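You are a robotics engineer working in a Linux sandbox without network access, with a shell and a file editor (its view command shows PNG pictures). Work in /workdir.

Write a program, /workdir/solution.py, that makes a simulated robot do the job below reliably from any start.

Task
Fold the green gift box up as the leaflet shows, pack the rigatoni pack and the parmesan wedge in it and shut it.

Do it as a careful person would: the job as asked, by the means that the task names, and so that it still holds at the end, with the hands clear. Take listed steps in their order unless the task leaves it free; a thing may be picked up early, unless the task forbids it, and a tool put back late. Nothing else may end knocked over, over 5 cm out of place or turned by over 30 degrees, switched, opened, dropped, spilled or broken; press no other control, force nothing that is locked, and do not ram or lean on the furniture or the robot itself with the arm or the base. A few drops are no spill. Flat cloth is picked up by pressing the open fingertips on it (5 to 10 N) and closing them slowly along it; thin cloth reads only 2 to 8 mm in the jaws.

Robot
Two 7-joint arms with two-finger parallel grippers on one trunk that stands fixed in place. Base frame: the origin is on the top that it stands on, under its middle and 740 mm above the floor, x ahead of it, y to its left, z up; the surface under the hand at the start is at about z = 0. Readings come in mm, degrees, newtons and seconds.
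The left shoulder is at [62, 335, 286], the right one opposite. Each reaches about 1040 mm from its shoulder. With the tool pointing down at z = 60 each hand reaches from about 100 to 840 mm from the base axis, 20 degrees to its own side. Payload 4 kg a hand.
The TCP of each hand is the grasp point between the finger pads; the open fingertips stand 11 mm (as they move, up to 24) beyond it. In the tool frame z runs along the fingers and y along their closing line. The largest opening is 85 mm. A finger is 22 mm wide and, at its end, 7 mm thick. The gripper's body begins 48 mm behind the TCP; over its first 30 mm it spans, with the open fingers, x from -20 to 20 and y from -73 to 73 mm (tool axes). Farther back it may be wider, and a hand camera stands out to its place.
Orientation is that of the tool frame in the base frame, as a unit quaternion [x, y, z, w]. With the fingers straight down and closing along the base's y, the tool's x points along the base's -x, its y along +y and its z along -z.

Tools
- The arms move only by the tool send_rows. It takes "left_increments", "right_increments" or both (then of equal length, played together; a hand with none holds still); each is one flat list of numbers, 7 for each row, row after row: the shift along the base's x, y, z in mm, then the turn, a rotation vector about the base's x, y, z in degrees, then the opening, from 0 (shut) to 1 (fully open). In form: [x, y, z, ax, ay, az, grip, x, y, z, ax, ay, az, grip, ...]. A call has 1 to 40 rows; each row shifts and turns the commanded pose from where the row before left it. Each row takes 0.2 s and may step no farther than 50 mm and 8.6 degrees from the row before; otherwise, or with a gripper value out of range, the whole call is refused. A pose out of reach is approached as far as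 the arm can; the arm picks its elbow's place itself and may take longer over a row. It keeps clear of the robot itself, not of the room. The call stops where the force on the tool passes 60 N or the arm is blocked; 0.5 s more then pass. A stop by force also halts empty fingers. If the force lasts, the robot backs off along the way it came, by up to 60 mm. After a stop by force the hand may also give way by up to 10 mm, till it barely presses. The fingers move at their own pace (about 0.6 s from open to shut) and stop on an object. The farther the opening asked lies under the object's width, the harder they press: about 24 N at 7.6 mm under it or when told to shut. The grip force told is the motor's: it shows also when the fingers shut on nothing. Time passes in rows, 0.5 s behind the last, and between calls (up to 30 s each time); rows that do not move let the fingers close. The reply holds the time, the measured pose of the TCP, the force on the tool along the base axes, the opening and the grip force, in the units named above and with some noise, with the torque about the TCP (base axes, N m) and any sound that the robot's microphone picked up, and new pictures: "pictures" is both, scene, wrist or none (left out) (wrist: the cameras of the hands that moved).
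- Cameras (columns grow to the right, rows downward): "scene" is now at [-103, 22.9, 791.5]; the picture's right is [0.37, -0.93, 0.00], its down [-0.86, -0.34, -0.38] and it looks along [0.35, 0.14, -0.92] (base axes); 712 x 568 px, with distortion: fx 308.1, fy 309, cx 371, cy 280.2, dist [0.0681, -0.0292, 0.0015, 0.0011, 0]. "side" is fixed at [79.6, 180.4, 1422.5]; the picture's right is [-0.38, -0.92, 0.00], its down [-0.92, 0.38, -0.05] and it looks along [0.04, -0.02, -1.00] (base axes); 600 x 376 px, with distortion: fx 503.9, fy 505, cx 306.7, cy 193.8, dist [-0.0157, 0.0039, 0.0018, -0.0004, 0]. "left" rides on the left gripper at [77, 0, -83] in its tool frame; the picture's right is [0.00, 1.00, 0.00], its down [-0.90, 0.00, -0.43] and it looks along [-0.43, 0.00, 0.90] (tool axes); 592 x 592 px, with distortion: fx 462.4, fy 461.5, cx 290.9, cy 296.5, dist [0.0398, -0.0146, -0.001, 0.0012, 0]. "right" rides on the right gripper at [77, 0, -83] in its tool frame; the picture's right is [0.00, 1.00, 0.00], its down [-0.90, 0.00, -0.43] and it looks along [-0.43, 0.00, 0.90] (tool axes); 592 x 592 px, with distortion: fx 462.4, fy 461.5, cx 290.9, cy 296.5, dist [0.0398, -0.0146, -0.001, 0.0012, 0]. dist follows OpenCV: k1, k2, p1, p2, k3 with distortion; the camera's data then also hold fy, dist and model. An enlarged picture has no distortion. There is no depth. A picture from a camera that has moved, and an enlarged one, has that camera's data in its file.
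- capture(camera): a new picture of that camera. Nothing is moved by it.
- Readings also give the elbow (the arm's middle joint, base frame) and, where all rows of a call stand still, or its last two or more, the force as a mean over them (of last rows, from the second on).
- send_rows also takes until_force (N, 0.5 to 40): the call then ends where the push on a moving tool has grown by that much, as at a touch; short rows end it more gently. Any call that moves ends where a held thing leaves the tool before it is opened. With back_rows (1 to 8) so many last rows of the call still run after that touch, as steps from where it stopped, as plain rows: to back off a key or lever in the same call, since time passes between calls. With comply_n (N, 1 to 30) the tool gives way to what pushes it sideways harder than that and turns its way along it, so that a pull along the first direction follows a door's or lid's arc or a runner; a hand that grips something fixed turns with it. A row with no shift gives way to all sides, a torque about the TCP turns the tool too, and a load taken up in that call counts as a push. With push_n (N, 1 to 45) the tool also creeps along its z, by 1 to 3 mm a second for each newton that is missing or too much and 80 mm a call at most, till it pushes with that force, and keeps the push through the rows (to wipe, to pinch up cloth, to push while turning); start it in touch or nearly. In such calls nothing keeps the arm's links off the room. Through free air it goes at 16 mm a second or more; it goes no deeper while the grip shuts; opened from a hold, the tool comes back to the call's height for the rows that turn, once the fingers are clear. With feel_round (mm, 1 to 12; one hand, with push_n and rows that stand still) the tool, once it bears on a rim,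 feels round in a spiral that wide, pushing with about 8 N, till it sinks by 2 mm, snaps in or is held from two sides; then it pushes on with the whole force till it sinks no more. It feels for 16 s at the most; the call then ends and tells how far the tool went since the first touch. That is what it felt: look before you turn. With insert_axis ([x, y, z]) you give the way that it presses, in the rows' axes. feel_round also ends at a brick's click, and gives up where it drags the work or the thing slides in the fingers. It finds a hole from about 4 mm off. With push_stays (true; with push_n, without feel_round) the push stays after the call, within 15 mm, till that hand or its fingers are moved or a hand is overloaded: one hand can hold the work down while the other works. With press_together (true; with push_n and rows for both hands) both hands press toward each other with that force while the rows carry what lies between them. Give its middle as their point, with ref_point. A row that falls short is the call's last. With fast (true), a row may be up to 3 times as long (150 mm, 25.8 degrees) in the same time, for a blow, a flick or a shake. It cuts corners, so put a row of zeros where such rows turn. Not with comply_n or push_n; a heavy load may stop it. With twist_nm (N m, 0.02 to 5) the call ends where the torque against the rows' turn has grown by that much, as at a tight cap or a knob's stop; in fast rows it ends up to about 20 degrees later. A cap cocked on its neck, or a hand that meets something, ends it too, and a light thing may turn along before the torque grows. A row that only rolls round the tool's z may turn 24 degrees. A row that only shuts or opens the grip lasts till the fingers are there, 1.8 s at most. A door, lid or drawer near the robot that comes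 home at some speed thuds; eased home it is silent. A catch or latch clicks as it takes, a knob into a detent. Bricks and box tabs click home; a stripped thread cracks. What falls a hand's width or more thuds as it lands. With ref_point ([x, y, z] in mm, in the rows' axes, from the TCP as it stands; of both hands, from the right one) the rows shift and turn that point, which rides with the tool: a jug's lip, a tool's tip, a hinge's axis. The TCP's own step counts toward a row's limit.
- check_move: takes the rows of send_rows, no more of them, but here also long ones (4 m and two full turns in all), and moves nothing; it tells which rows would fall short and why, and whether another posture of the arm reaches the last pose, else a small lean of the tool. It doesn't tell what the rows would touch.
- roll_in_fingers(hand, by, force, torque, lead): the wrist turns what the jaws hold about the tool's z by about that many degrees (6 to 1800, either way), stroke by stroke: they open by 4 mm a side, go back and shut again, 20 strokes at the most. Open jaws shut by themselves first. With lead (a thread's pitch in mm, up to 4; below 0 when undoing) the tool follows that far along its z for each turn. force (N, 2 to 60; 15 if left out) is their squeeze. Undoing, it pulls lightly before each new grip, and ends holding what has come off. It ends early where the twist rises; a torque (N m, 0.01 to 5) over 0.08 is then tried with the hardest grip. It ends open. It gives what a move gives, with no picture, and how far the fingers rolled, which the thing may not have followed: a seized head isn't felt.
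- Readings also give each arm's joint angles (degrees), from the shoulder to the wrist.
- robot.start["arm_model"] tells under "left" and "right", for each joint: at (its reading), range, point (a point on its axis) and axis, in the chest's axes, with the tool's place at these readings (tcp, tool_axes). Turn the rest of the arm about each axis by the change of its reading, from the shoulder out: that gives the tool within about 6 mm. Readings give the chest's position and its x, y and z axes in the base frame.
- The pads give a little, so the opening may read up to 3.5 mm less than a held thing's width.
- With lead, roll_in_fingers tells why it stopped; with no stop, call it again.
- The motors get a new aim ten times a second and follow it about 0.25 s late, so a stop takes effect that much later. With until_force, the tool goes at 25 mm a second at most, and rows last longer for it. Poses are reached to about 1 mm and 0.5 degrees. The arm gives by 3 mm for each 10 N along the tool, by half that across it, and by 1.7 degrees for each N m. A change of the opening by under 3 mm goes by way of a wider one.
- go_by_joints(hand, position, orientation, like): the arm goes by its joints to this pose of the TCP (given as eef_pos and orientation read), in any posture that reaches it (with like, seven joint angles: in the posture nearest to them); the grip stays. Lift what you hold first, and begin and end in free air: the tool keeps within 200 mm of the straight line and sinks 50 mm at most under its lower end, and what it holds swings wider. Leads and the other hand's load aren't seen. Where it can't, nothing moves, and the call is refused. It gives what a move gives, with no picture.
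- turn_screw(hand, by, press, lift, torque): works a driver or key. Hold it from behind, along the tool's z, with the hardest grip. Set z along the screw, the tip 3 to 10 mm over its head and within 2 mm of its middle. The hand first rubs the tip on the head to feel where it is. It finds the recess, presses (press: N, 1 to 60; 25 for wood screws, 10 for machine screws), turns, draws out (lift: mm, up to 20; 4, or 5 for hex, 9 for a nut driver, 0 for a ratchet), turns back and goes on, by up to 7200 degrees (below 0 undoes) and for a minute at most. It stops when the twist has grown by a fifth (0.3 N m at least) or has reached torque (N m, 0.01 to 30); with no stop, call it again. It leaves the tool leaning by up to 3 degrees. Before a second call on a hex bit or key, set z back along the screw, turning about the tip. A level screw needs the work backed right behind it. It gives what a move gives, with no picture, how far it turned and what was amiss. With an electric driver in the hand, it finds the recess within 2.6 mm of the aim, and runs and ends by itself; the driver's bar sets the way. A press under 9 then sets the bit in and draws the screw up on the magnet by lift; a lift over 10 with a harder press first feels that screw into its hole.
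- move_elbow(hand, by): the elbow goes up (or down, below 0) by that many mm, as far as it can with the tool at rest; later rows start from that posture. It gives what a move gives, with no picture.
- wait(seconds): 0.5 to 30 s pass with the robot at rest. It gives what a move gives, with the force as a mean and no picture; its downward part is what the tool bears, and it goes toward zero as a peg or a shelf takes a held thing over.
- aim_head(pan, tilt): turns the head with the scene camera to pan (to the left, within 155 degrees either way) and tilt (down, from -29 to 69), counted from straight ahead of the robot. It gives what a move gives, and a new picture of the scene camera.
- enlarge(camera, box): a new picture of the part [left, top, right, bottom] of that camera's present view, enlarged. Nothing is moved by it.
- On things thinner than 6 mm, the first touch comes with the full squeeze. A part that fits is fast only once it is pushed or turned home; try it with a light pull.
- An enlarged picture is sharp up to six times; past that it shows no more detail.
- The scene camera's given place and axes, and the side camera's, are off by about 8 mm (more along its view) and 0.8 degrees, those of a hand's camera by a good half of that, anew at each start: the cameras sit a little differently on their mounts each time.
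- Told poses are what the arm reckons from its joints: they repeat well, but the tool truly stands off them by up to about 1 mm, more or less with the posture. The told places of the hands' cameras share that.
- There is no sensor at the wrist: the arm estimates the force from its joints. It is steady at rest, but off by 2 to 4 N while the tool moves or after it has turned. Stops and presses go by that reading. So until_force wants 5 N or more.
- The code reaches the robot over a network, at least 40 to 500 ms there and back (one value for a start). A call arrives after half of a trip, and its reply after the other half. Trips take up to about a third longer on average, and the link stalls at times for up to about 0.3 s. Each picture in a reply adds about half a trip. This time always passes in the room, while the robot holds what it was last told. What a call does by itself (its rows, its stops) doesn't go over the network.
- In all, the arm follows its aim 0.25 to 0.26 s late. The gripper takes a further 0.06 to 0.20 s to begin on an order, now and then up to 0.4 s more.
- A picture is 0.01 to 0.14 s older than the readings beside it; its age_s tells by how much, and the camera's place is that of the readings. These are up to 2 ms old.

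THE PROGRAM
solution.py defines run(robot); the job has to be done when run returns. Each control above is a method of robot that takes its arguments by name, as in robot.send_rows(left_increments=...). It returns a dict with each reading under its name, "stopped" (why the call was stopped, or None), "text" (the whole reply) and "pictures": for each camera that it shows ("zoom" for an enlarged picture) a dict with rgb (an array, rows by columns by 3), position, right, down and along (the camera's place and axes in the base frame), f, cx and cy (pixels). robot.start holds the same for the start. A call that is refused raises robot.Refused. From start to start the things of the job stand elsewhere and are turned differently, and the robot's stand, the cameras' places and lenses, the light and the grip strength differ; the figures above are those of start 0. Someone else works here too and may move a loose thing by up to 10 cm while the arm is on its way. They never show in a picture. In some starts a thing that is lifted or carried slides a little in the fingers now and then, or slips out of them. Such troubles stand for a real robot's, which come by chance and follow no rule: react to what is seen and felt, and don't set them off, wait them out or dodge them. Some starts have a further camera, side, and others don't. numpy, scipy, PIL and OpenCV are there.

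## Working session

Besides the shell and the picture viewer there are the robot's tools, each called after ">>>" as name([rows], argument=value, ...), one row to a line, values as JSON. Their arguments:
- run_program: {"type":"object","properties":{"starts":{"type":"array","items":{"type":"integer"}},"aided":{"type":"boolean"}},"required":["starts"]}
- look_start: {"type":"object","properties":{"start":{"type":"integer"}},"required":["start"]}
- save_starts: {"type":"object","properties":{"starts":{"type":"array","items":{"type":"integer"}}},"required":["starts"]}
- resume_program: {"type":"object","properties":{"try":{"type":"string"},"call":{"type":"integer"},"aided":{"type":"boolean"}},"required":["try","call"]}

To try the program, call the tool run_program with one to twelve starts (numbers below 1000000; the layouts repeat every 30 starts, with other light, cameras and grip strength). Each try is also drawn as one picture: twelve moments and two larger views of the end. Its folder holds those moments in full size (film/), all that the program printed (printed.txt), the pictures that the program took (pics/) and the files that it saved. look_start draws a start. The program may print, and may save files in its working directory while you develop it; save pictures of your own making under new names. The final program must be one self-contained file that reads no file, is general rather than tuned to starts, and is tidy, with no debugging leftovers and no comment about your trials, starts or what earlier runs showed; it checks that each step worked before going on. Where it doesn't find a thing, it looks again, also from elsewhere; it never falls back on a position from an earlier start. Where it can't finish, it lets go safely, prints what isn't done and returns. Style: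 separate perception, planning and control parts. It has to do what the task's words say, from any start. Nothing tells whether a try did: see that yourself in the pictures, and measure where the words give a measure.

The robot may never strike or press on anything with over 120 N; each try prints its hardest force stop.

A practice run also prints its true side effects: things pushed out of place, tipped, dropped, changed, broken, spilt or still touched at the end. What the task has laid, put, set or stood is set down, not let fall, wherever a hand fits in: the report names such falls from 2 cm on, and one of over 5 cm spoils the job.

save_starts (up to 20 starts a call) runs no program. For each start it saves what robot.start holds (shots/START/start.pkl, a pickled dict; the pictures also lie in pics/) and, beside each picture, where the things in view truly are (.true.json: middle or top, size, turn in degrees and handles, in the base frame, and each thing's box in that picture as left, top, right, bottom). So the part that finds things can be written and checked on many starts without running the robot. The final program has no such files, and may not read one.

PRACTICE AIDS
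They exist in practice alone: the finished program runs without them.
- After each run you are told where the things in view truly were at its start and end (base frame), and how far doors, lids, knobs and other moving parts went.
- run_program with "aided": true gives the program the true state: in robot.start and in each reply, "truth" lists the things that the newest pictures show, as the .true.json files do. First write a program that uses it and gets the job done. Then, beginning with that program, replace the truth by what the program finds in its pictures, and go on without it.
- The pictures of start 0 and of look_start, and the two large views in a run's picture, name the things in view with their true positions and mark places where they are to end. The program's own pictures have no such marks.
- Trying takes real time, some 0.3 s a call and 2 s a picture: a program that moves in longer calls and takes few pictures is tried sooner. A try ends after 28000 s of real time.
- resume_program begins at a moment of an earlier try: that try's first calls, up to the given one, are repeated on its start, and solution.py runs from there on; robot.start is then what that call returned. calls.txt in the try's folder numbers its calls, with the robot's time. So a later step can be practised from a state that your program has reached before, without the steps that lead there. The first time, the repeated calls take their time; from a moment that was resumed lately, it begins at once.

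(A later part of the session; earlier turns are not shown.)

```bash
cd /workdir && cat src/sight.py
```

```text
# ---------------------------------------------------------------------------------------------
# Perception: what the pictures show
# ---------------------------------------------------------------------------------------------
class View:
    """One picture. `errors` holds for each camera how it sits off its told pose: [turn (deg), shift (mm)]."""

    def __init__(self, camera, picture, errors):
        self.camera, self.errors = camera, errors
        self.told_position = np.array(picture["position"], float)
        self.told_axes = np.array([picture["right"], picture["down"], picture["along"]], float)
        self.mount = np.eye(3) if camera == "scene" else self.told_axes
        self.focal = np.array([picture["f"], picture.get("fy", picture["f"])])
        self.centre = np.array([picture["cx"], picture["cy"]])
        self.distortion = picture.get("dist", np.zeros(5))
        rgb = cv2.GaussianBlur(picture["rgb"].astype(np.float32), (0, 0), 0.8)
        darkest = rgb.min(axis=2)
        white = np.median(rgb[darkest >= np.percentile(darkest, 80)], axis=0)
        red, green, blue = np.moveaxis(rgb / white, 2, 0)
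        self.size = red.shape
        self.tint = green - red
        self.green = (np.minimum(green - red, green - 0.9 * blue) / (green + 0.02) > 0.17).astype(np.float32)
        self.yellow = ((red - blue > 0.16 * red + 0.015) & (red > green) & (red - green < 0.44 * (red - blue))).astype(np.float32)
        self.pale = self.yellow * (red - blue < 0.325 * red)
        self.brown = cv2.dilate(np.clip((red - green) / 0.06, 0.0, 1.0), np.ones((3, 3)))

    @property
    def position(self):
        return self.told_position + self.errors[self.camera][3:] @ self.mount

    def project(self, points):
        """Pixels (column, row) of points of the base frame."""
        turn = cv2.Rodrigues(np.radians(self.errors[self.camera][:3] @ self.mount))[0]
        local = (points - self.position) @ turn @ self.told_axes.T
        x, y = np.moveaxis(np.clip(local[..., :2] / np.maximum(local[..., 2:], 1.0), -1.6, 1.6), -1, 0)
        k1, k2, p1, p2, k3 = self.distortion
        r2 = np.minimum(x * x + y * y, 2.6)
        radial = 1 + r2 * (k1 + r2 * (k2 + r2 * k3))
        bent = np.stack([x * radial + 2 * p1 * x * y + p2 * (r2 + 2 * x * x),
                         y * radial + p1 * (r2 + 2 * y * y) + 2 * p2 * x * y], axis=-1)
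        return bent * self.focal + self.centre

    def pixels_per_mm(self, points):
        return self.focal[0] / np.maximum((points - self.position) @ self.told_axes[2], 1.0)

    def shows(self, pixels):
        return ((pixels > 2) & (pixels < np.array(self.size[::-1]) - 3)).all(axis=-1)

    @staticmethod
    def sample(image, pixels):
        return map_coordinates(image, [pixels[..., 1], pixels[..., 0]], order=1)

    def face_height(self, frame):
        """Which face of a panel is turned toward the camera."""
        return CARD if (self.position - frame[:3, 3]) @ frame[:3, 2] > CARD / 2 else 0.0

    def faces(self, box):
        """{panel: corners of the face that is turned toward the camera}"""
        return {panel: placed(frame, OUTLINES[panel], self.face_height(frame)) for panel, frame in box.frames().items()}

    def silhouette(self, box):
        return filled(self.size, [self.project(face) for face in self.faces(box).values()])


class Plan:
    """A level grid of points round (x, y), for pictures as seen from straight above."""

    def __init__(self, x, y, half_x, half_y, step, z=0.0):
        self.corner, self.step = np.array([x - half_x, y - half_y]), step
        xs, ys = np.arange(0.0, 2 * half_x + 1e-6, step), np.arange(0.0, 2 * half_y + 1e-6, step)
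        self.points = np.stack(np.broadcast_arrays(xs[None, :] + x - half_x, ys[:, None] + y - half_y, z), axis=-1)

    def of(self, view, image):
        return view.sample(image, view.project(self.points))

    def place(self, cells):
        return self.corner + self.step * np.asarray(cells, float)


def placed(frame, flat_points, z):
    return flat_points @ frame[:3, :2].T + frame[:3, 2] * z + frame[:3, 3]


def filled(size, polygons):
    mask = np.zeros(size, np.float32)
    for polygon in polygons:
        cv2.fillPoly(mask, [np.round(polygon * 8).astype(np.int32)], 1.0, shift=3)
    return mask


def _edge_samples(spacing=5.0):
    """{panel: (points along its outline, their outward normals)}"""
    samples = {}
    for panel, corners in OUTLINES.items():
        sense = np.sign(cv2.contourArea(corners.astype(np.float32), oriented=True))
        points, normals = [], []
        for a, b in zip(corners, np.roll(corners, -1, axis=0)):
            length = np.linalg.norm(b - a)
            count = max(1, int((length - 4.0) / spacing))
            points += [a + (b - a) * (0.5 + (k - (count - 1) / 2) * spacing / length) for k in range(count)]
            normals += [sense * np.array([b[1] - a[1], a[0] - b[0]]) / length] * count
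        samples[panel] = np.array(points), np.array(normals)
    return samples


def _cut_samples():
    """{panel: points along those of its edges that are cut, not creased}"""
    samples = {}
    for panel, (parent, _, _) in CREASES.items():
        points, normals = EDGE_SAMPLES[panel]
        neighbours = [OUTLINES[name].astype(np.float32) for name in (parent, *children(panel))]
        samples[panel] = points[[all(cv2.pointPolygonTest(outline, tuple(probe), False) < 0 for outline in neighbours)
                                 for probe in points + normals]]
    return samples


EDGE_SAMPLES = _edge_samples()
CUT_SAMPLES = _cut_samples()


class Outline:
    """Where one view shows green end, looked for within `reach` mm of the outline that `box` would have."""

    def __init__(self, view, box, reach):
        self.view = view
        frames = box.frames()
        self.heights = {panel: view.face_height(frame) for panel, frame in frames.items()}
        points = self._points(frames, 0.0, 0.0)
        pixels, scale = view.project(points), view.pixels_per_mm(points)
        along = view.project(self._points(frames, 0.0, 1.0)) - pixels
        normals = along[:, ::-1] * [1, -1] / np.maximum(np.linalg.norm(along, axis=1, keepdims=True), 1e-6)
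        width = ((view.project(self._points(frames, 1.0, 0.0)) - pixels) * normals).sum(axis=1) / scale
        normals *= (np.sign(width) * scale)[:, None]
        body = view.silhouette(box)
        bare = view.sample(body, pixels + 3.0 * normals) + view.sample(body, pixels + 7.0 * normals) == 0
        expected = bare & (np.abs(width) > 0.2) & view.shows(pixels + 4.0 * normals) & view.shows(pixels - 4.0 * normals)

        offsets = np.arange(-reach - 3.0, reach + 3.01, 0.25)
        lines = pixels[expected, None] + offsets[:, None] * normals[expected, None]
        tint, green = view.sample(view.tint, lines), view.sample(view.green, lines)
        fall = (tint[:, 8:-16] - tint[:, 16:-8]) * (green[:, :-24] > 0.5) * (green[:, 24:] < 0.5) * view.shows(lines[:, 24:])
        fall = np.maximum(fall, 0.0)
        best = (fall * (1.0 - 0.5 * np.abs(offsets[12:-12]) / reach)).argmax(axis=1)
        weights = fall * (np.abs(np.arange(fall.shape[1]) - best[:, None]) <= 4)
        found = fall.max(axis=1) > 0.02
        offset = (weights @ offsets[12:-12])[found] / weights.sum(axis=1)[found]

        self.expected = int(expected.sum())
        self.chosen = np.flatnonzero(expected)[found]
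        self.seen = pixels[self.chosen] + offset[:, None] * normals[self.chosen]
        self.normals = normals[self.chosen] / scale[self.chosen, None] ** 2

    def _points(self, frames, out, along):
        return np.vstack([placed(frames[panel], points + out * normals + along * normals[:, ::-1] * [1, -1], self.heights[panel])
                          for panel, (points, normals) in EDGE_SAMPLES.items()])

    def misses(self, frames):
        """How many mm the outline of the panels in these frames lies outside of the one seen."""
        pixels = self.view.project(self._points(frames, 0.0, 0.0)[self.chosen])
        return ((pixels - self.seen) * self.normals).sum(axis=1)


def search_box(view, guess, yaws):
    """Where, turned by one of `yaws`, a box folded like `guess` covers most of the green."""
    step, half = 4.0, 300.0
    plan = Plan(250.0, 0.0, 350.0 + half, 420.0 + half, step)
    green = plan.of(view, view.green - 0.25).astype(np.float32)
    eye, cells = view.position, int(2 * half / step) + 1
    results = []
    for yaw in yaws:
        shadows = [eye[:2] + (face - eye)[:, :2] * eye[2] / (eye[2] - face[:, 2:])
                   for face in view.faces(guess.moved_to(guess.x, guess.y, yaw)).values()]
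        shape = filled((cells, cells), [(shadow - [guess.x, guess.y] + half) / step for shadow in shadows])
        rim = cv2.dilate(shape, np.ones((9, 9))) - shape
        _, score, _, cell = cv2.minMaxLoc(cv2.matchTemplate(green, shape - rim, cv2.TM_CCORR))
        results.append((score, *(plan.place(cell) + half), yaw))
    return guess.moved_to(*max(results)[1:])


def fit_box(views, box, reaches, creases=(), cameras=()):
    """Fits the box's place, the given creases and the given cameras' errors to the outlines seen.
    Returns the box and the share of its outline that was seen where it should be."""
    errors = views[0].errors
    start = np.hstack([box.x, box.y, box.yaw, *(box.folds[crease] for crease in creases), *(errors[name] for name in cameras)])
    prior = np.hstack([start[:3 + len(creases)], np.zeros(6 * len(cameras))])
    spread = np.hstack([50.0, 50.0, 20.0, [10.0] * len(creases), [0.6, 0.6, 0.6, 6.0, 6.0, 6.0] * len(cameras)])

    def applied(values):
        errors.update(zip(cameras, values[3 + len(creases):].reshape(-1, 6).copy()))
        return box.moved_to(*values[:3]).folded(dict(zip(creases, values[3:])))

    def misses(values):
        frames = applied(values).frames()
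        return np.hstack([outline.misses(frames) for outline in outlines])

    def residuals(values):
        miss = misses(values) / (reach / 4)
        return np.hstack([miss / (1 + miss ** 2) ** 0.25, (values - prior) / spread])

    values = start
    for reach in reaches:
        outlines = [Outline(view, applied(values), reach) for view in views]
        values = least_squares(residuals, values, x_scale=spread, xtol=1e-5, ftol=1e-4, max_nfev=15).x
    share = (np.abs(misses(values)) < 0.6 * reaches[-1]).sum() / max(1, sum(outline.expected for outline in outlines))
    return applied(values), share


def scan_rims(view, box, ranges):
    """The card's cut edges are brown. Tries all folds in `ranges` {crease: angles} and returns the box whose
    edges lie best on brown, and the share of them that does."""
    panels = set(ranges).union(*(children(crease) for crease in ranges if crease == "lid"))

    def share(candidate):
        frames = candidate.frames()
        points = np.vstack([placed(frames[panel], CUT_SAMPLES[panel], CARD / 2) for panel in panels])
        return view.sample(view.brown, view.project(points)).mean()

    best = max((box.folded(dict(zip(ranges, angles))) for angles in product(*ranges.values())), key=share)
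    return best, share(best)


def food_in_box(view, food, box):
    """Whether a good patch of the food's colour shows between the walls."""
    u, v = np.meshgrid(np.arange(-40.0, 46.0), np.arange(-72.0, 73.0))
    points = np.dstack([box.placed(np.dstack([u, v])), np.full(u.shape, food.packed_height + FOOD_MIDDLE)])
    colour = view.pale if food.pale else view.yellow - view.pale
    return view.sample(colour, view.project(points)).sum() > 1200.0


def find_food(view, food, plan):
    """The yellow patch that is most like the food: (how well the shapes agree, from 0 to 1, its frame)."""
    yellow = cv2.morphologyEx((plan.of(view, view.yellow) > 0.5).astype(np.uint8), cv2.MORPH_CLOSE, np.ones((3, 3)))
    pale = plan.of(view, view.pale)
    best = 0.0, None
    for contour in cv2.findContours(yellow, cv2.RETR_EXTERNAL, cv2.CHAIN_APPROX_SIMPLE)[0]:
        hull = plan.place(cv2.convexHull(contour)[:, 0]).astype(np.float32)
        moments = cv2.moments(hull)
        if not 1000.0 < moments["m00"] < 9000.0:
            continue
        patch = filled(yellow.shape, [contour[:, 0]]) * yellow > 0
        if (pale[patch].mean() > 0.5) != food.pale:
            continue
        axis = np.degrees(np.arctan2(2 * moments["mu11"], moments["mu20"] - moments["mu02"])) / 2
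        for yaw in (axis, axis + 180.0):
            frame = Frame(moments["m10"] / moments["m00"], moments["m01"] / moments["m00"], yaw)
            outline = frame.placed(food.outline).astype(np.float32)
            common = cv2.intersectConvexConvex(hull, outline)[0]
            match = common / (moments["m00"] + cv2.contourArea(outline) - common)
            if match > best[0]:
                best = match, frame
    return best


def leaflet_foot(view, box):
    """The least x of the leaflet's foot, told from the green of its lowest pictures."""
    plan = Plan(450.0, 0.0, 150.0, 450.0, 2.0)
    prints = view.green * (cv2.dilate(view.silhouette(box), np.ones((11, 11))) == 0)
    cells = cv2.morphologyEx((plan.of(view, prints) > 0.5).astype(np.uint8), cv2.MORPH_OPEN, np.ones((5, 5))) > 0
    return plan.points[cells][:, 0].min() - LEAFLET_MARGIN if cells.any() else None


class Eyes:
    """Takes pictures and tells from them where the things are."""

    def __init__(self, robot):
        self.robot = robot
        self.errors = {camera: np.zeros(6) for camera in ("scene", *HAND.values())}
        self.reaches = (20.0, 12.0, 8.0)
        self.head = View("scene", robot.aim_head(pan=0.0, tilt=66.0)["pictures"]["scene"], self.errors)

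    def view(self, camera):
        return View(camera, self.robot.capture(camera=camera)["pictures"][camera], self.errors)

    def close_up(self, *boxes):
        pixels = self.head.project(np.vstack([face for box in boxes for face in self.head.faces(box).values()]))
        corners = np.clip([pixels.min(axis=0) - 14.0, pixels.max(axis=0) + 14.0], 0.0, self.head.size[::-1])
        return View("scene", self.robot.enlarge(camera="scene", box=corners.ravel().tolist())["pictures"]["zoom"], self.errors)

    def box(self, guesses, creases=()):
        """The box that fits best, from these guesses on, and its close-up: where it is expected, or else wherever it is now."""
        for search in (False, True):
            if search:
                whole = self.view("scene")
                guesses = [search_box(whole, guess, guess.yaw + np.arange(-44.0, 45.0, 4.0)) for guess in guesses]
            view = self.close_up(*guesses)
            box, share = max((fit_box([view], guess, self.reaches, creases) for guess in guesses), key=lambda fit: fit[1])
            if share > 0.45:
                return box, view
        raise Trouble("the box is not to be seen")

    def calibrate(self, box, views):
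        """Finds how the cameras sit on their mounts from their views of the flat blank."""
        before = dict(self.errors)
        box, share = fit_box([self.close_up(box), *views], box, (20.0, 12.0, 6.0, 3.0, 2.0), cameras=list(self.errors))
        if share < 0.5:
            self.errors.update(before)
            raise Trouble("the cameras do not agree on the blank")
        self.reaches = (12.0, 6.0, 3.0, 2.5)
        return box

    def leaflet_foot(self, box):
        foot = leaflet_foot(self.view("scene"), box)
        if foot is None:
            raise Trouble("the leaflet is not to be seen")
        return foot

    def food(self, food, cameras, near=None):
        """Where the food lies on the table, by the first of the cameras that shows it well; None if none shows it."""
        plan = Plan(near.x, near.y, 200.0, 200.0, 1.0, FOOD_MIDDLE) if near else Plan(280.0, 0.0, 350.0, 650.0, 2.0, FOOD_MIDDLE)
        best = 0.4, None
        for camera in cameras:
            best = max(best, find_food(self.view(camera), food, plan), key=lambda found: found[0])
            if best[0] > 0.72:
                break
        return best[1]
```

```bash
cd /workdir && cat src/plan.py
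```

```text
# ---------------------------------------------------------------------------------------------
# Planning: hand poses and paths
# ---------------------------------------------------------------------------------------------
def on_flap(radius, angle):
    """(out, up) from its crease of a point on the underside of a flap folded by `angle`."""
    return np.array([radius * cosd(angle) + CARD / 2 * sind(angle),
                     radius * sind(angle) + CARD / 2 * (1 - cosd(angle))])


def lifting_arc(length, angles, squeeze):
    """(out, up) of fingers that press `squeeze` mm into a flap's edge and raise it."""
    return [on_flap(length, a) - squeeze * np.array([cosd(a), sind(a) / 2]) for a in angles]


def flap_pose(box, flap, side, out, up, aside=0.0):
    """The sides of both fingers toward the edge of a flap, `out` from its crease.
    As `aside` goes to 1 the fingers draw together on their own side, to leave room for the other hand."""
    if flap == "inner":
        return box.pose(0.0, side * (STRIP_MIDDLE + out + HALF_PAD), up, lean_v=side * 1.0, facing=side * -90.0, gap=10.0)
    _, (hinge, _), (way, _) = CREASES[flap]
    return box.pose(hinge + way * (out + HALF_PAD), side * 44.0 * aside, up, lean_u=way * 1.5, lean_v=side * 4.0 * aside,
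                    facing=side * -180.0, gap=FULL_GAP - 70.0 * aside)


# For each fold angle of an ear: the height of the fingers, their leans along u and v and their facing.
# They keep the gripper's linkage off the ear's top edge and, at the back, under the lid's wing.
EAR_POSTURES = {-1: np.array([(-32, 12, -19, 0, -190), (10, 12, -21, 0, -195), (35, 17, -19, 3, -195), (60, 25, -11, 6, -190),
                              (90, 30, 0, 9, -180), (120, 22, 10, 9, -180), (155, 11, 17, 6, -180)], float),
                1: np.array([(-40, 17, 0, 50, -155), (30, 17, 0, 44, -155), (60, 22, 0, 28, -165), (90, 28, -4, 14, -175),
                             (120, 22, -10, 9, -180), (155, 11, -15, 6, -180)], float)}


def ear_pose(box, wall, side, angle, radius=36.0):
    """Shut fingers against the outer face of an ear folded by `angle`; wall is 1 at the back, -1 in front."""
    z, lean_u, lean_v, facing = (np.interp(angle, EAR_POSTURES[wall][:, 0], column) for column in EAR_POSTURES[wall].T[1:])
    along, outward = np.array([-wall * sind(angle), cosd(angle)]), np.array([wall * cosd(angle), sind(angle)])
    hinge = np.array([wall * (HALF_DEPTH + z * cosd(box.folds["back" if wall > 0 else "front"])), EAR_HINGE])
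    u, v = hinge + radius * along + (CARD / 2 + np.abs(outward) @ [HALF_PAD, 10.0]) * outward
    return box.pose(u, side * v, z, lean_u, side * lean_v, side * facing)


def straddle_pose(box, side, v, z, lean, gap, outer):
    """Fingers across a side wall, with the end of the outer or the inner pad at (v, z)."""
    half = (-1 if outer else 1) * gap / 2
    return box.pose(0.0, side * (v + half * cosd(lean)), z - half * sind(lean), 8.0, side * lean, side * -178.0, gap)


def roll_pose(box, side, u, z, lean, gap):
    """Fingers on both faces of a rolled side wall."""
    return box.pose(u, side * (HALF_WIDTH - STRIP / 2), z, lean_u=lean, facing=side * -178.0, gap=gap)


def lid_pose(box, side, back, lid, lean=0.0, depth=-9.5, gap=0.0, du=0.0):
    """The fingers `depth` below the tuck flap's crease, with the back wall and the lid folded by these angles."""
    u = HALF_DEPTH + WALL * cosd(back) + LID * cosd(back + lid) - depth * sind(lean)
    z = CARD / 2 + WALL * sind(back) + LID * sind(back + lid) - depth * cosd(lean)
    return box.pose(u + du, side * 25.0, z, lean_u=lean, facing=side * -90.0, gap=gap)


def station(side, facing, aside=False):
    """A pose in free air beside the box, or far aside of it, where a hand waits and turns."""
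    x, y, z = (310.0, 335.0, 240.0) if aside else (280.0, 210.0, 215.0)
    return hand_pose(x, side * y, z, facing=side * facing, gap=FULL_GAP * aside)


def tuck_pinch(box, side, facing, lid, lean, above=9.0, gap=0.0):
    """Fingers across the tuck flap of the standing box, their ends `above` its crease."""
    u, _, z = box.folded({"lid": lid}).spot("lid", TUCK_HINGE, 0.0)
    return box.pose(u + above * sind(lean), side * 35.0, z + above * cosd(lean), lean, side * 6.0, side * facing, gap)


def wing_pose(box, side, angle, radius=42.0):
    """Shut fingers against the outer face of a wing of the raised lid."""
    along, outward = np.array([sind(angle), cosd(angle)]), np.array([-cosd(angle), sind(angle)])
    inward, v = [CARD / 2, WING_HINGE] + radius * along + (CARD / 2 + np.abs(outward) @ [HALF_PAD, 9.0]) * outward
    u, _, z = box.spot("lid", LID_HINGE + 63.0, 0.0, inward)
    lean_u, lean_v = np.interp(angle, [0.0, 90.0, 160.0], [2.0, -5.0, -16.0]), np.interp(angle, [60.0, 160.0], [8.0, 13.0])
    return box.pose(u, side * v, z, lean_u, side * lean_v, side * -180.0)


def lid_held_at(box, pose):
    """The box with its lid as fingers at this pose hold it, just above the tuck flap's crease."""
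    u, _, z = box.spot("back", LID_HINGE, 0.0)
    return box.folded({"lid": np.degrees(np.arctan2(pose[2] - z, box.local(pose[:2])[0] - u)) - box.folds["back"]})


def tuck_end_hook(box, side, behind, above):
    """Open fingers astride the end of the tuck flap, the farther one so far behind and above it."""
    u, _, z = box.spot("tuck", TUCK_HINGE + TUCK, 0.0)
    return box.pose(u + behind - FULL_GAP / 2, side * 38.0, z + above, -4.0, side * 10.0, side * 90.0, FULL_GAP)


def corner_pose(box, side, lid, tuck, on_lid, on_tuck, clear=0.0):
    """One finger end on the lid and one on the tuck flap, so far from the crease between them."""
    folded = box.folded({"lid": lid, "tuck": tuck})
    rear, front = folded.spot("lid", TUCK_HINGE - on_lid, 0.0, 0.0), folded.spot("tuck", TUCK_HINGE + on_tuck, 0.0, -clear)
    (u, _, z), (du, _, dz) = (rear + front) / 2, rear - front
    return box.pose(u, side * 38.0, z, np.degrees(np.arctan2(-dz, du)), side * 3.0, side * -90.0, np.hypot(du, dz))


def hook_pose(box, side, lid, lean, on_lid=14.0, gap=FULL_GAP):
    """Open fingers over the tuck flap, the farther one against the back of the lid."""
    u, _, z = box.folded({"lid": lid}).spot("lid", TUCK_HINGE - on_lid, 0.0, 0.0)
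    return box.pose(u - gap / 2 * cosd(lean), side * 38.0, z + gap / 2 * sind(lean), lean, side * 3.0, side * -90.0, gap)


def wall_top_pose(box, side):
    """Open fingers on the top of a finished side wall, clear of the lid."""
    return box.pose(-2.0, side * 93.0, WALL + CARD + 1.0, lean_v=side * 16.0, facing=side * 90.0, gap=70.0)


def blank_shift(box, foot):
    """How far the flat blank lies from where its tuck flap can be lifted."""
    end = min(foot, 430.0) - 55.0 - 49.0 * abs(sind(box.yaw))
    return np.array([end - box.placed([TUCK_HINGE + TUCK, 0.0])[0], -box.placed([110.0, 0.0])[1]])


def drag_poses(box, shift):
    """The nearer hand, and from where to where it rubs over the flat lid, which follows a good half of the way."""
    middle = box.placed([165.0, 0.0])
    side = LEFT if middle[1] > 0.0 else RIGHT
    start = middle - 0.35 * shift
    end = start + shift * (1.7 + 7.0 / np.linalg.norm(shift))
    near = min((start - shoulder(side)[:2], end - shoulder(side)[:2]), key=np.linalg.norm)
    heading = np.degrees(np.arctan2(near[1], near[0]))
    lean = np.degrees(np.arcsin(max(0.0, 268.0 - np.linalg.norm(near)) / WRIST_TO_TIP))
    return side, *(hand_pose(*point, HALF_PAD * sind(lean) - 3.5, lean * cosd(heading), lean * sind(heading), heading, 50.0)
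                   for point in (start, end))


def calibration_poses(box):
    """Pairs of poses from which the hands' cameras see the flat blank from several sides."""
    x, y = box.placed([80.0, 0.0])
    return [{side: hand_pose(max(x + ahead, 200.0), y + side * out, 215.0, facing=side * facing, gap=FULL_GAP) for side in HAND}
            for ahead, out, facing in ((110.0, 130.0, 0.0), (20.0, 130.0, 80.0), (90.0, 190.0, -70.0))]


def awkwardness(side, pose, foot):
    """What speaks against a low hand pose; infinite where the arm cannot take it or would meet something."""
    def room_to_leaflet(point):
        return (foot - point[0]) * cosd(LEAFLET_LEAN) + point[2] * sind(LEAFLET_LEAN)

    wrist, camera = wrist_of(pose), pose[:3] + tool_axes(pose) @ [92.0, 0.0, -107.0]
    twist = abs(azimuth(side, pose) - pose[5])
    if (np.linalg.norm(wrist - shoulder(side)) < 258.0 or twist > 163.0 or room_to_leaflet(wrist) < 70.0 or camera[2] < 42.0
            or min(np.hypot(*point[:2]) for point in (wrist, camera, camera - shoulder(side))) < 110.0):
        return np.inf
    return max(0.0, 35.0 - room_to_leaflet(camera)) + 0.1 * max(0.0, abs(wrist[1]) - 380.0) + 0.1 * max(0.0, twist - 130.0)


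def plan_carry(side, food, spot, goals, most_lean, foot, facing_now=None):
    """The easiest way to carry food level from `spot` to one of the `goals`, as poses at the height of the grip.
    Near its own shoulder the arm only reaches the table if the hand leans, which it can along the food's length."""
    best = np.inf, None
    for turn, lean in product((0.0, 180.0), np.arange(-most_lean, most_lean + 1, 5.0)):
        def pose_at(x, y, yaw):
            return Frame(x, y, yaw).pose(0.0, 0.0, max(food.grip_height, 3.0 + HALF_PAD * sind(abs(lean))), lean, 0.0, turn)

        first = pose_at(spot.x, spot.y, spot.yaw)
        heading = azimuth(side, first)
        start = np.array([spot.x, spot.y, heading + wrapped(first[5] - heading) - turn])
        base = abs(lean) + awkwardness(side, pose_at(*start), foot)
        if facing_now is not None:
            base += 0.2 * abs(start[2] + turn - facing_now)
        for goal, half_turns in product(goals, (-1, 0, 1)):
            spin = wrapped(2 * (goal.yaw - start[2])) / 2 + 180.0 * half_turns
            cost = base + 0.05 * abs(spin) + 0.05 * goal.distance(goals[0]) + 0.1 * abs(goal.yaw - goals[0].yaw)
            if cost < best[0]:
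                path = [pose_at(*place) for place in np.linspace(start, [goal.x, goal.y, start[2] + spin], 7)]
                cost += max(awkwardness(side, pose, foot) for pose in path[1:])
                best = min(best, (cost, path), key=lambda plan: plan[0])
    return best[1]


def beside_box(side, box):
    return Frame(*box.placed([1.0, side * 185.0]), box.yaw + 90.0)


def parking_spots(side, foot):
    """Places beside the room that the folding takes up, the best first."""
    return [Frame(x, side * (348.0 + 0.4 * abs(yaw)), yaw)
            for x in np.linspace(min(330.0, foot - 80.0), 230.0, 4) for yaw in (0.0, 20.0, -20.0, 35.0, -35.0)]


def in_the_way(food, spot):
    return np.abs(spot.placed(food.outline)[:, 1]).min() < 296.0 or abs(spot.y) < 330.0
```

```bash
cd /workdir && cat src/steps.py
```

```text
# ---------------------------------------------------------------------------------------------
# The steps of the job
# ---------------------------------------------------------------------------------------------
def stand_by(hands, facings):
    """Brings the hands {side: facing as for the left hand, or None to keep it} to their stations."""
    hands.move({side: np.append(station(side, 0.0)[:5], hands.aim[side][5:]) for side in facings})
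    for side, facing in facings.items():
        if facing is not None and (abs(hands.aim[side][5] - side * facing) > 1.0 or hands.elbow_astray(side)):
            hands.go_by_joints(side, station(side, facing))


def stand_aside(hands, sides=(LEFT, RIGHT)):
    """Takes the hands out of the middle, with their cameras on the sides of the table."""
    for side in sides:
        if abs(hands.aim[side][5]) > 45.0 or hands.elbow_astray(side):
            stand_by(hands, {side: 0.0})
    hands.move({side: station(side, 0.0, aside=True) for side in sides})


def let_go(hands):
    """Opens what the fingers pinch and draws both hands up out of the work."""
    for side in HAND:
        pose = hands.measured(side)
        if pose[2] < 200.0:
            pose = opened(pose, min(FULL_GAP, pose[6] + 14.0))
            hands.move({side: [pose, pose, withdrawn(pose, 70.0), at_height(withdrawn(pose, 70.0), max(215.0, pose[2] + 70.0))]}, step=20)
    stand_by(hands, {LEFT: None, RIGHT: None})


def come_over(hands, side, pose):
    """Brings a hand to a pose above the table; for a large turn it goes by its station."""
    if abs(pose[5] - hands.aim[side][5]) > 50.0:
        stand_by(hands, {side: side * (pose[5] - azimuth(side, pose) + azimuth(side, station(side, 0.0)))})
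    hands.move({side: [at_height(pose, max(pose[2], min(hands.aim[side][2], 170.0))), pose]})


def grip_food(hands, side, food, pose):
    hands.move({side: with_gap(pose, FULL_GAP)}, until_force=12.0)
    hands.move({side: [with_gap(pose, 0.0)] * 4})
    show(hands, f'grip {food.name}', [side], q=True)  # dev
    if not food.widths[0] < hands.width(side) < food.widths[1]:
        raise Trouble(f"the {food.name} is not between the fingers")


def set_down(hands, side, pose, gap):
    hands.move({side: [shifted(pose, z=12.0), pose]}, step=8, carrying=True)
    hands.move({side: [opened(pose, gap)] * 3})
    hands.move({side: withdrawn(opened(pose, gap), 110.0)}, step=25)


def carry_food(hands, side, food, path):
    """Grips the food at the first pose of the path and carries it close over the table to the last."""
    grip_food(hands, side, food, path[0])
    hands.move({side: shifted(path[0], z=16.0)}, step=8, carrying=True)
    hands.move({side: [shifted(pose, z=16.0) for pose in path[1:]]}, step=25, turn=6, carrying=True)
    show(hands, 'carried', [side], q=True)  # dev


def lower_into_box(hands, side, food, box):
    """Lifts the food that is held beside the box over its wall and sets it down inside."""
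    beside = shifted(hands.aim[side], z=-16.0)
    inside = np.concatenate([box.placed([1.0, 0.0]), [beside[2] + food.packed_height - food.grip_height], beside[3:]])
    try:
        hands.move({side: [shifted(beside, z=80.0), at_height(inside, beside[2] + 80.0)]}, step=25, carrying=True)
        hands.move({side: shifted(inside, z=12.0)}, until_force=8.0, carrying=True)
    except Trouble:
        if hands.width(side) > food.widths[0]:
            hands.move({side: [at_height(hands.aim[side], beside[2] + 80.0), shifted(beside, z=80.0)]}, step=25)
            set_down(hands, side, beside, FULL_GAP)
        raise
    show(hands, 'in', [side], q=True)  # dev
    set_down(hands, side, inside, food.packed_gap)


def drag_blank(hands, box, shift):
    """Slides the flat blank under two fingers."""
    side, start, end = drag_poses(box, shift)
    hands.move({side: [withdrawn(start, 120.0), withdrawn(start, 14.0)]})
    hands.move({side: start}, step=5)
    hands.move({side: end}, step=3)
    show(hands, f'dragged {shift}', [side], q=True)  # dev
    hands.move({side: withdrawn(end, 120.0)})


def press_down(hands, side, pose, via=(), depth=4.0):
    """Sets shut fingers on the card at `pose` and leaves them pressing."""
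    hands.move({side: [*via, at_height(pose, 16.0)]})
    hands.move({side: at_height(pose, -depth)}, step=7)


def hold_down(hands, side, pose, depth):
    press_down(hands, side, pose, via=[at_height(pose, 100.0)], depth=depth)
    show(hands, 'hold', [side], q=True)  # dev


def pushed_out(hands, side, box, flap):
    """How far the edge of a flap holds the fingers off their aim."""
    outward = flap_pose(box, flap, side, 1.0, 0.0) - flap_pose(box, flap, side, 0.0, 0.0)
    return float(hands.give(side) @ outward[:3])


def feel_edge(hands, side, box, flap, length):
    """Finds the table and the edge of a flat flap by touch: (height of the table, length of the flap)."""
    hands.move({side: [flap_pose(box, flap, side, length + 8, up) for up in (5.0, -1.5)]}, step=7)
    table = hands.measured(side)[2] - 0.2
    for out in length - np.array([4.0, 7.0, 10.0]):
        hands.move({side: [at_height(hands.aim[side], table), flap_pose(box, flap, side, out, table)]}, step=4)
        if pushed_out(hands, side, box, flap) > 2.2:  # dry
            return table, out + pushed_out(hands, side, box, flap)
    raise Trouble(f"the edge of the {flap} was not felt")


def lift_edge(hands, side, box, flap, length, angle, squeezes):
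    """Lifts a flat flap by friction on its edge, so far that it stays off the table when let go."""
    for squeeze in squeezes:
        table, felt = feel_edge(hands, side, box, flap, length)
        arc = [flap_pose(box, flap, side, out, up + table)
               for out, up in lifting_arc(felt, np.arange(0.0, angle + 1, 4.0), squeeze)]
        hands.move({side: arc[:9]}, step=8)
        held = pushed_out(hands, side, box, flap) > 1.3
        show(hands, f'{flap} table {table:.1f} felt {felt:.1f} held {held}', [side])  # dev
        if held:
            hands.move({side: arc[9:]}, step=8)
        hands.move({side: flap_pose(box, flap, side, felt + 6, hands.aim[side][2])}, step=12)
        if held:  # dry
            return felt
    raise Trouble(f"the {flap} slipped off the fingers")


def raise_flap(hands, side, box, flap, length):
    """Lifts the front wall or the tuck flap off the table, then gets behind it and stands it up."""
    felt = length - 1.0
    if box.folds[flap] < 9.0:
        felt = lift_edge(hands, side, box, flap, length, 40.0, (6.5, 8.0, 5.5, 9.0, 7.0))
    hands.move({side: flap_pose(box, flap, side, felt + 6, 2.0)}, step=12)
    show(hands, 'let go', [side])  # dev
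    angles = range(12, 93, 8)
    hands.move({side: [flap_pose(box, flap, side, out, up - np.interp(a, [50, 90], [9, 16]), np.interp(a, [55, 90], [0, 1]))
                       for a, (out, up) in zip(angles, lifting_arc(felt, angles, 2.5))]}, step=9)
    show(hands, 'again', [side])  # dev


def hold_lid_down(hands, box, side):
    stand_by(hands, {-side: -150.0, side: 90.0})
    hold_down(hands, side, box.pose(160.0, side * 32.0, 0.0, lean_v=side * 21.0, facing=side * 90.0), 8.0)


def stand_up_tuck(hands, box, side):
    """While the other hand holds the lid down: raises the tuck flap so far that it stays up."""
    above = flap_pose(box, "tuck", side, TUCK + 8, 120.0)
    hands.move({side: [box.pose(TUCK_HINGE + 40, side * 130.0, 200.0, facing=side * -150.0, gap=FULL_GAP), above,
                       at_height(above, 10.0)]})
    raise_flap(hands, side, box, "tuck", TUCK)
    hands.move({side: [flap_pose(box, "tuck", side, *on_flap(40.0, a), aside=1.0) for a in (100, 112)]}, step=8)
    hands.move({side: [flap_pose(box, "tuck", side, *point, aside=1.0) for point in ((10.0, 45.0), (25.0, 75.0))]}, step=15)
    show(hands, 'tuck up', [side])  # dev


def take_by_tuck(hands, box, side):
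    """Pinches the raised tuck flap, as a handle for the whole blank, and takes the other hand off the lid."""
    def pinch(**details):
        return lid_pose(box, side, box.folds["back"], box.folds["lid"], **details)

    other = -side
    hands.move({side: [pinch(depth=-75.0, gap=70.0, du=20.0), pinch(depth=-28.0, gap=70.0, du=15.0)]})
    hands.move({side: [pinch(depth=-28.0, gap=20.0), pinch(gap=16.0), *[pinch()] * 3]}, step=8)
    show(hands, 'pinched')  # dev
    if not 1.0 < hands.width(side) < 7.0:
        raise Trouble("the tuck flap is not between the fingers")
    hands.move({other: [withdrawn(hands.aim[other], 30.0), hand_pose(215.0, other * 105.0, 50.0, facing=other * 60.0)]})


def fold_back(hands, box, side):
    """With the tuck flap pinched: creases the back wall well past upright and brings it back."""
    other = -side
    hold = box.pose(35.0, other * 185.0, 0.0, lean_u=6.0, facing=other * 60.0)
    press_down(hands, other, hold, via=[at_height(hold, 45.0)], depth=5.0)
    rise = [angles for angles in ((5, 8), (20, 16), (42, 20)) if angles[0] > box.folds["back"]]
    hands.move({side: [lid_pose(box, side, *angles) for angles in (*rise, (64, 26), (64, 26, 28), (64, 26))]}, step=20)
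    show(hands, 'up', [side])  # dev
    hands.move({side: lid_pose(box, side, 64, 26, gap=56.0, du=-26.0)}, step=6)
    show(hands, 'open', [side])  # dev
    hands.move({side: lid_pose(box, side, 64, 26, depth=11.0, gap=56.0, du=-26.0)}, step=6)
    show(hands, 'down', [side])  # dev
    hands.move({side: [lid_pose(box, side, 64, 26, depth=11.0, gap=14.0, du=-5.0),
                       *[lid_pose(box, side, 64, 26, depth=11.0)] * 3]}, step=6)
    show(hands, 'deep', [side])  # dev
    if not 1.0 < hands.width(side) < 8.0:
        raise Trouble("the lid is not between the fingers")
    for leg in ([(78, 8, 8), (90, -5, 12), (105, -20, 10)], [(122, -32, 2), (136, -40, -5)], [(150, -48, -10)], [(158, -52, -13)]):
        hands.move({side: [lid_pose(box, side, *angles, depth=11.0) for angles in leg]}, step=10)
        show(hands, str(leg[-1]), [side])  # dev
    hands.wait(15)
    show(hands, 'held', [side])  # dev
    hands.move({side: [lid_pose(box, side, *angles, depth=11.0)
                       for angles in ((140, -44, -6), (120, -32, 2), (104, -22, 8), (90, -12, 12))]}, step=10)
    hands.move({other: [at_height(hands.aim[other], 40.0), station(other, 90.0)]})


def carry_by_lid(hands, goal, side):
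    there = lid_pose(goal, side, 90, -12, 12, depth=11.0)
    hands.move({side: [shifted(hands.aim[side], z=4.0), shifted(there, z=4.0), there]}, step=12)
    show(hands, 'carried', [side])  # dev
    hands.move({side: [with_gap(there, 60.0)] * 2 + [withdrawn(with_gap(there, 60.0), 80.0)]})


def hold_floor_from_behind(hands, box, side):
    """The other hand goes ahead to the front wall's edge; this one then reaches past it and presses on the floor."""
    other = -side
    stand_by(hands, {other: -120.0, side: -150.0})
    above = flap_pose(box, "front", other, WALL + 8, 200.0)
    hands.move({other: [box.pose(-40.0, other * 30.0, 265.0, facing=other * -120.0, gap=FULL_GAP), above, at_height(above, 10.0)]})
    hold = box.pose(22.0, side * 30.0, 0.0, lean_u=-3.0, lean_v=side * 25.0, facing=other * 168.0)
    press_down(hands, side, hold, depth=11.0, via=[box.pose(20.0, side * 200.0, 170.0, facing=other * 150.0), withdrawn(hold, 110.0)])
    show(hands, 'hold', [side], q=True)  # dev


def fold_front(hands, box, side):
    """While the other hand holds the floor down: raises the front wall and creases it well past upright."""
    raise_flap(hands, side, box, "front", WALL - 1)
    for leg in ((100, 115, 130), (140,), (148,), (156,)):
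        hands.move({side: [flap_pose(box, "front", side, *on_flap(48.0, a), aside=1.0) for a in leg]}, step=7)
        show(hands, str(leg[-1]), [side])  # dev
    hands.wait(15)
    show(hands, 'held', [side])  # dev
    hands.move({side: [*(flap_pose(box, "front", side, *on_flap(48.0, a), aside=1.0) for a in (135, 115, 95, 75)),
                       flap_pose(box, "front", side, 16.0, 90.0, aside=1.0)]}, step=12)


def shift_by_front(hands, box, goal, side):
    """Pinches the front wall and slides the box to `goal`."""
    def pinch(at, z, gap):
        u = box.spot("front", -HALF_DEPTH - 52.0, 0.0)[0]
        return at.pose(u, side * 42.0, z, lean_v=side * 10.0, facing=side * -90.0, gap=gap)

    stand_by(hands, {side: -90.0})
    hands.move({side: [pinch(box, 110.0, 36.0), pinch(box, 46.0, 36.0)]})
    hands.move({side: [pinch(box, 46.0, 0.0)] * 3})
    if not 1.0 < hands.width(side) < 7.0:
        raise Trouble("the front wall is not between the fingers")
    hands.move({side: [pinch(box, 47.0, 0.0), pinch(goal, 47.0, 0.0), pinch(goal, 46.0, 0.0)]}, step=12)
    hands.move({side: [*[pinch(goal, 46.0, 26.0)] * 2, pinch(goal, 100.0, 26.0)]})


def fold_ear(hands, box, side, wall):
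    """Creases an ear almost flat against its wall, so that it stays across the box."""
    start = ear_pose(box, wall, side, EAR_POSTURES[wall][0, 0])
    outside = shifted(start, y=side * 30.0 * (wall > 0))
    hands.move({side: [at_height(outside, 90.0), outside, start]})
    hands.move({side: [ear_pose(box, wall, side, a) for a in (-16, 0, 16, 32, 48, 64, 80, 96, 112, 128, 140, 152)]}, step=12)
    show(hands, 'ear 152', [side])  # dev
    hands.wait(8)
    hands.move({side: [ear_pose(box, wall, side, a) for a in (125, 100, 80, 62)]}, step=15)
    hands.move({side: withdrawn(hands.aim[side], 85.0)})
    show(hands, 'ear free', [side])  # dev


def stand_wall_upright(hands, box, side, wall):
    """Pinches a wall's folded ear and draws the wall a little past upright."""
    name = "back" if wall > 0 else "front"
    ear = f"{HAND[side]} {name} ear"

    def pinch(angle, gap):
        u, v, z = box.folded({name: angle, ear: 90.0}).spot(ear, wall * (HALF_DEPTH + 32.0), side * (EAR_HINGE + 34.0))
        return box.pose(u, v, z, lean_u=wall * (82.0 - angle), facing=side * -180.0, gap=gap)

    start = pinch(79.0, 40.0)
    hands.move({side: [at_height(start, 100.0), start, *[with_gap(start, 0.0)] * 4]})
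    hands.move({side: [pinch(a, 0.0) for a in np.linspace(79.0, 97.0, 5)]}, step=8)
    show(hands, 'pulled', [side])  # dev
    hands.move({side: [*[pinch(97.0, 40.0)] * 3, at_height(pinch(97.0, 40.0), 100.0)]})


def roll_side(hands, box, side):
    """Raises a side wall and rolls its inner wall over the ears. The fingers stay astride of the roll."""
    length = INNER + STRIP / 2
    if max(box.folds[f"{HAND[side]} {panel}"] for panel in ("outer", "inner")) < 12.0:
        above = flap_pose(box, "inner", side, length + 8, 90.0)
        hands.move({side: [above, at_height(above, 10.0)]})
        lift_edge(hands, side, box, "inner", length, 75.0, (4.5, 6.0, 3.5, 7.0, 5.0))
        show(hands, 'I free', [side], q=True)  # dev
    hands.move({side: [straddle_pose(box, side, 240.0, z, 0.0, 0.0, False) for z in (70.0, 12.0)]})
    sweep = (228, 12, 0, 0), (200, 34, 0, 0), (166, 65, 8, 20), (136, 82, 18, 40), (92, 87, 30, 50), (56, 77, 32, 46)
    hands.move({side: [straddle_pose(box, side, *point, False) for point in sweep]}, step=12)
    show(hands, 'over', [side])  # dev
    hands.move({side: [straddle_pose(box, side, HALF_WIDTH + CARD / 2, *point, True)
                       for point in ((45, 25, 49), (35, 15, 43), (27, 6, 30))]}, step=6)
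    hands.move({side: [roll_pose(box, side, *point) for point in ((0, 24, 8, 14), (0, 24, 8, 10), (20, 22, -35, 10))]}, step=10)
    show(hands, 'astride', [side], q=True)  # dev


def draw_back_upright(hands, box, side):
    """Hooks a finger behind the tuck flap and draws it forward. A leaning back wall holds its ears too high for the roll."""
    over = tuck_end_hook(box, side, 15.0, 35.0)
    hands.move({side: [at_height(hands.aim[side], over[2]), over, tuck_end_hook(box, side, 15.0, -14.0)]})
    hands.move({side: tuck_end_hook(box.folded({"back": 90.0}), side, -14.0, -20.0)}, step=10)
    show(hands, 'hooked', [side], q=True)  # dev


def press_tabs(hands, box, side):
    """Presses the roll down with the palm till the tabs click home, and lets go of it. Returns the clicks heard."""
    before = hands.clicks
    for z in (7, 3, -1, -4, 20, 3, -4, 20, 3, -6):
        hands.move({side: roll_pose(box, side, 20.0, z, -35.0, 9.0)}, step=4)
        show(hands, f'press {z}', [side])  # dev
        if hands.clicks >= before + 2:
            break
    leaving = (24, -35, 9), (26, -35, 30), (26, -35, 30), (100, -20, 30)
    hands.move({side: [roll_pose(box, side, 20.0, *point) for point in leaving]}, step=15)
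    return hands.clicks - before


def pinch_tuck(hands, box, side, facing):
    """Takes the tuck flap of the standing box and holds the lid upright with it."""
    lid, upright = box.folds["lid"], 90.0 - box.folds["back"]
    start = shifted(tuck_pinch(box, side, facing, lid, 6.0, gap=64.0), x=7.0)
    hands.move({side: [withdrawn(start, 70.0), start]})
    hands.move({side: [tuck_pinch(box, side, facing, lid + 4.0, 12.0, gap=20.0), *[tuck_pinch(box, side, facing, lid + 4.0, 12.0)] * 3]}, step=10)
    if not 1.0 < hands.width(side) < 7.0:
        raise Trouble("the tuck flap is not between the fingers")
    hands.move({side: [tuck_pinch(box, side, facing, angle, lean, above=4.0)
                       for angle, lean in zip(np.linspace(lid + 4.0, upright, 4), (12.0, 8.0, 4.0, 0.0))]}, step=6)
    show(hands, 'upright', [side], q=True)  # dev


def fold_wing(hands, box, side):
    """While the other hand holds the lid upright: creases a wing almost flat against the lid."""
    start = wing_pose(box, side, -22.0)
    hands.move({side: [withdrawn(start, 70.0), start]})
    for leg in ((0, 20, 40, 60, 80), (100, 120, 140, 162)):
        hands.move({side: [wing_pose(box, side, angle) for angle in leg]}, step=12)
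        show(hands, str(leg[-1]))  # dev
    hands.wait(10)
    hands.move({side: [*(wing_pose(box, side, angle) for angle in (135, 110, 90, 70)), withdrawn(wing_pose(box, side, 70), 70.0)]}, step=15)
    show(hands, 'wing free')  # dev


def let_go_of_tuck(hands, side):
    pose = with_gap(hands.aim[side], 64.0)
    hands.move({side: [pose, pose, withdrawn(pose, 75.0)]}, step=20)


def hold_wall_top(hands, box, side):
    top = wall_top_pose(box, side)
    hands.move({side: [withdrawn(top, 120.0), withdrawn(top, 10.0)]})
    hands.move({side: shifted(top, z=-16.0)}, step=6)
    show(hands, 'wall top', [side], q=True)  # dev


def crease_tuck(hands, box, side):
    """With the tuck flap pinched: tips the lid back and the hand forward, which bends the flap."""
    upright = 90.0 - box.folds["back"]
    for leg in (((-10, -12), (-22, -25)), ((-34, -40), (-46, -55))):
        hands.move({side: [tuck_pinch(box, side, -90.0, upright - 3 + lid, lean) for lid, lean in leg]}, step=14)
        show(hands, f'crease {leg[-1]}')  # dev
    hands.wait(4)
    hands.move({side: [tuck_pinch(box, side, -90.0, upright - 3 + lid, lean) for lid, lean in ((-34, -45), (-22, -38), (-10, -38))]}, step=14)
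    let_go_of_tuck(hands, side)
    show(hands, 'creased', [side], q=True)  # dev


def close_lid(hands, box, side):
    """Draws the lid down with one finger while the other steers the tuck flap in behind the front wall."""
    lid = box.folds["back"] + box.folds["lid"] - 90.0
    box = box.folded({"back": 90.0})
    start = hook_pose(box, side, lid - 8.0, 0.0)
    hands.move({side: [shifted(start, z=75.0), start]})
    for leg in (((lid + 8, 0), (10, 6)), ((25, 14),), ((40, 22),)):
        hands.move({side: [hook_pose(box, side, *point) for point in leg]}, step=14)
        show(hands, f'hook {leg[-1]}')  # dev
    for point in ((43, 52, 18, 42, 8), (45, 72, 22, 40), (48, 92, 30, 38), (52, 110, 40, 36), (60, 110, 42, 34), (69, 108, 44, 31)):
        hands.move({side: corner_pose(box, side, *point)}, step=6)
        show(hands, f'corner {point}', [side])  # dev
    for lid, lean, gap, z in ((70, 4, 50, 0), (70, 18, 44, 0), (82, 14, 30, 0), (88, 0, 26, 0), (90, 0, 26, -3), (90, 0, 26, -6)):
        hands.move({side: shifted(hook_pose(box, side, lid, lean, on_lid=44.0, gap=gap), z=z)}, step=6)
        show(hands, f'press {lid:.0f}', [side])  # dev
    hands.wait(15)
    hands.move({side: shifted(hands.aim[side], z=20.0)}, step=5)
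    show(hands, 'off', [side])  # dev
    hands.move({side: shifted(hands.aim[side], z=80.0)})
```

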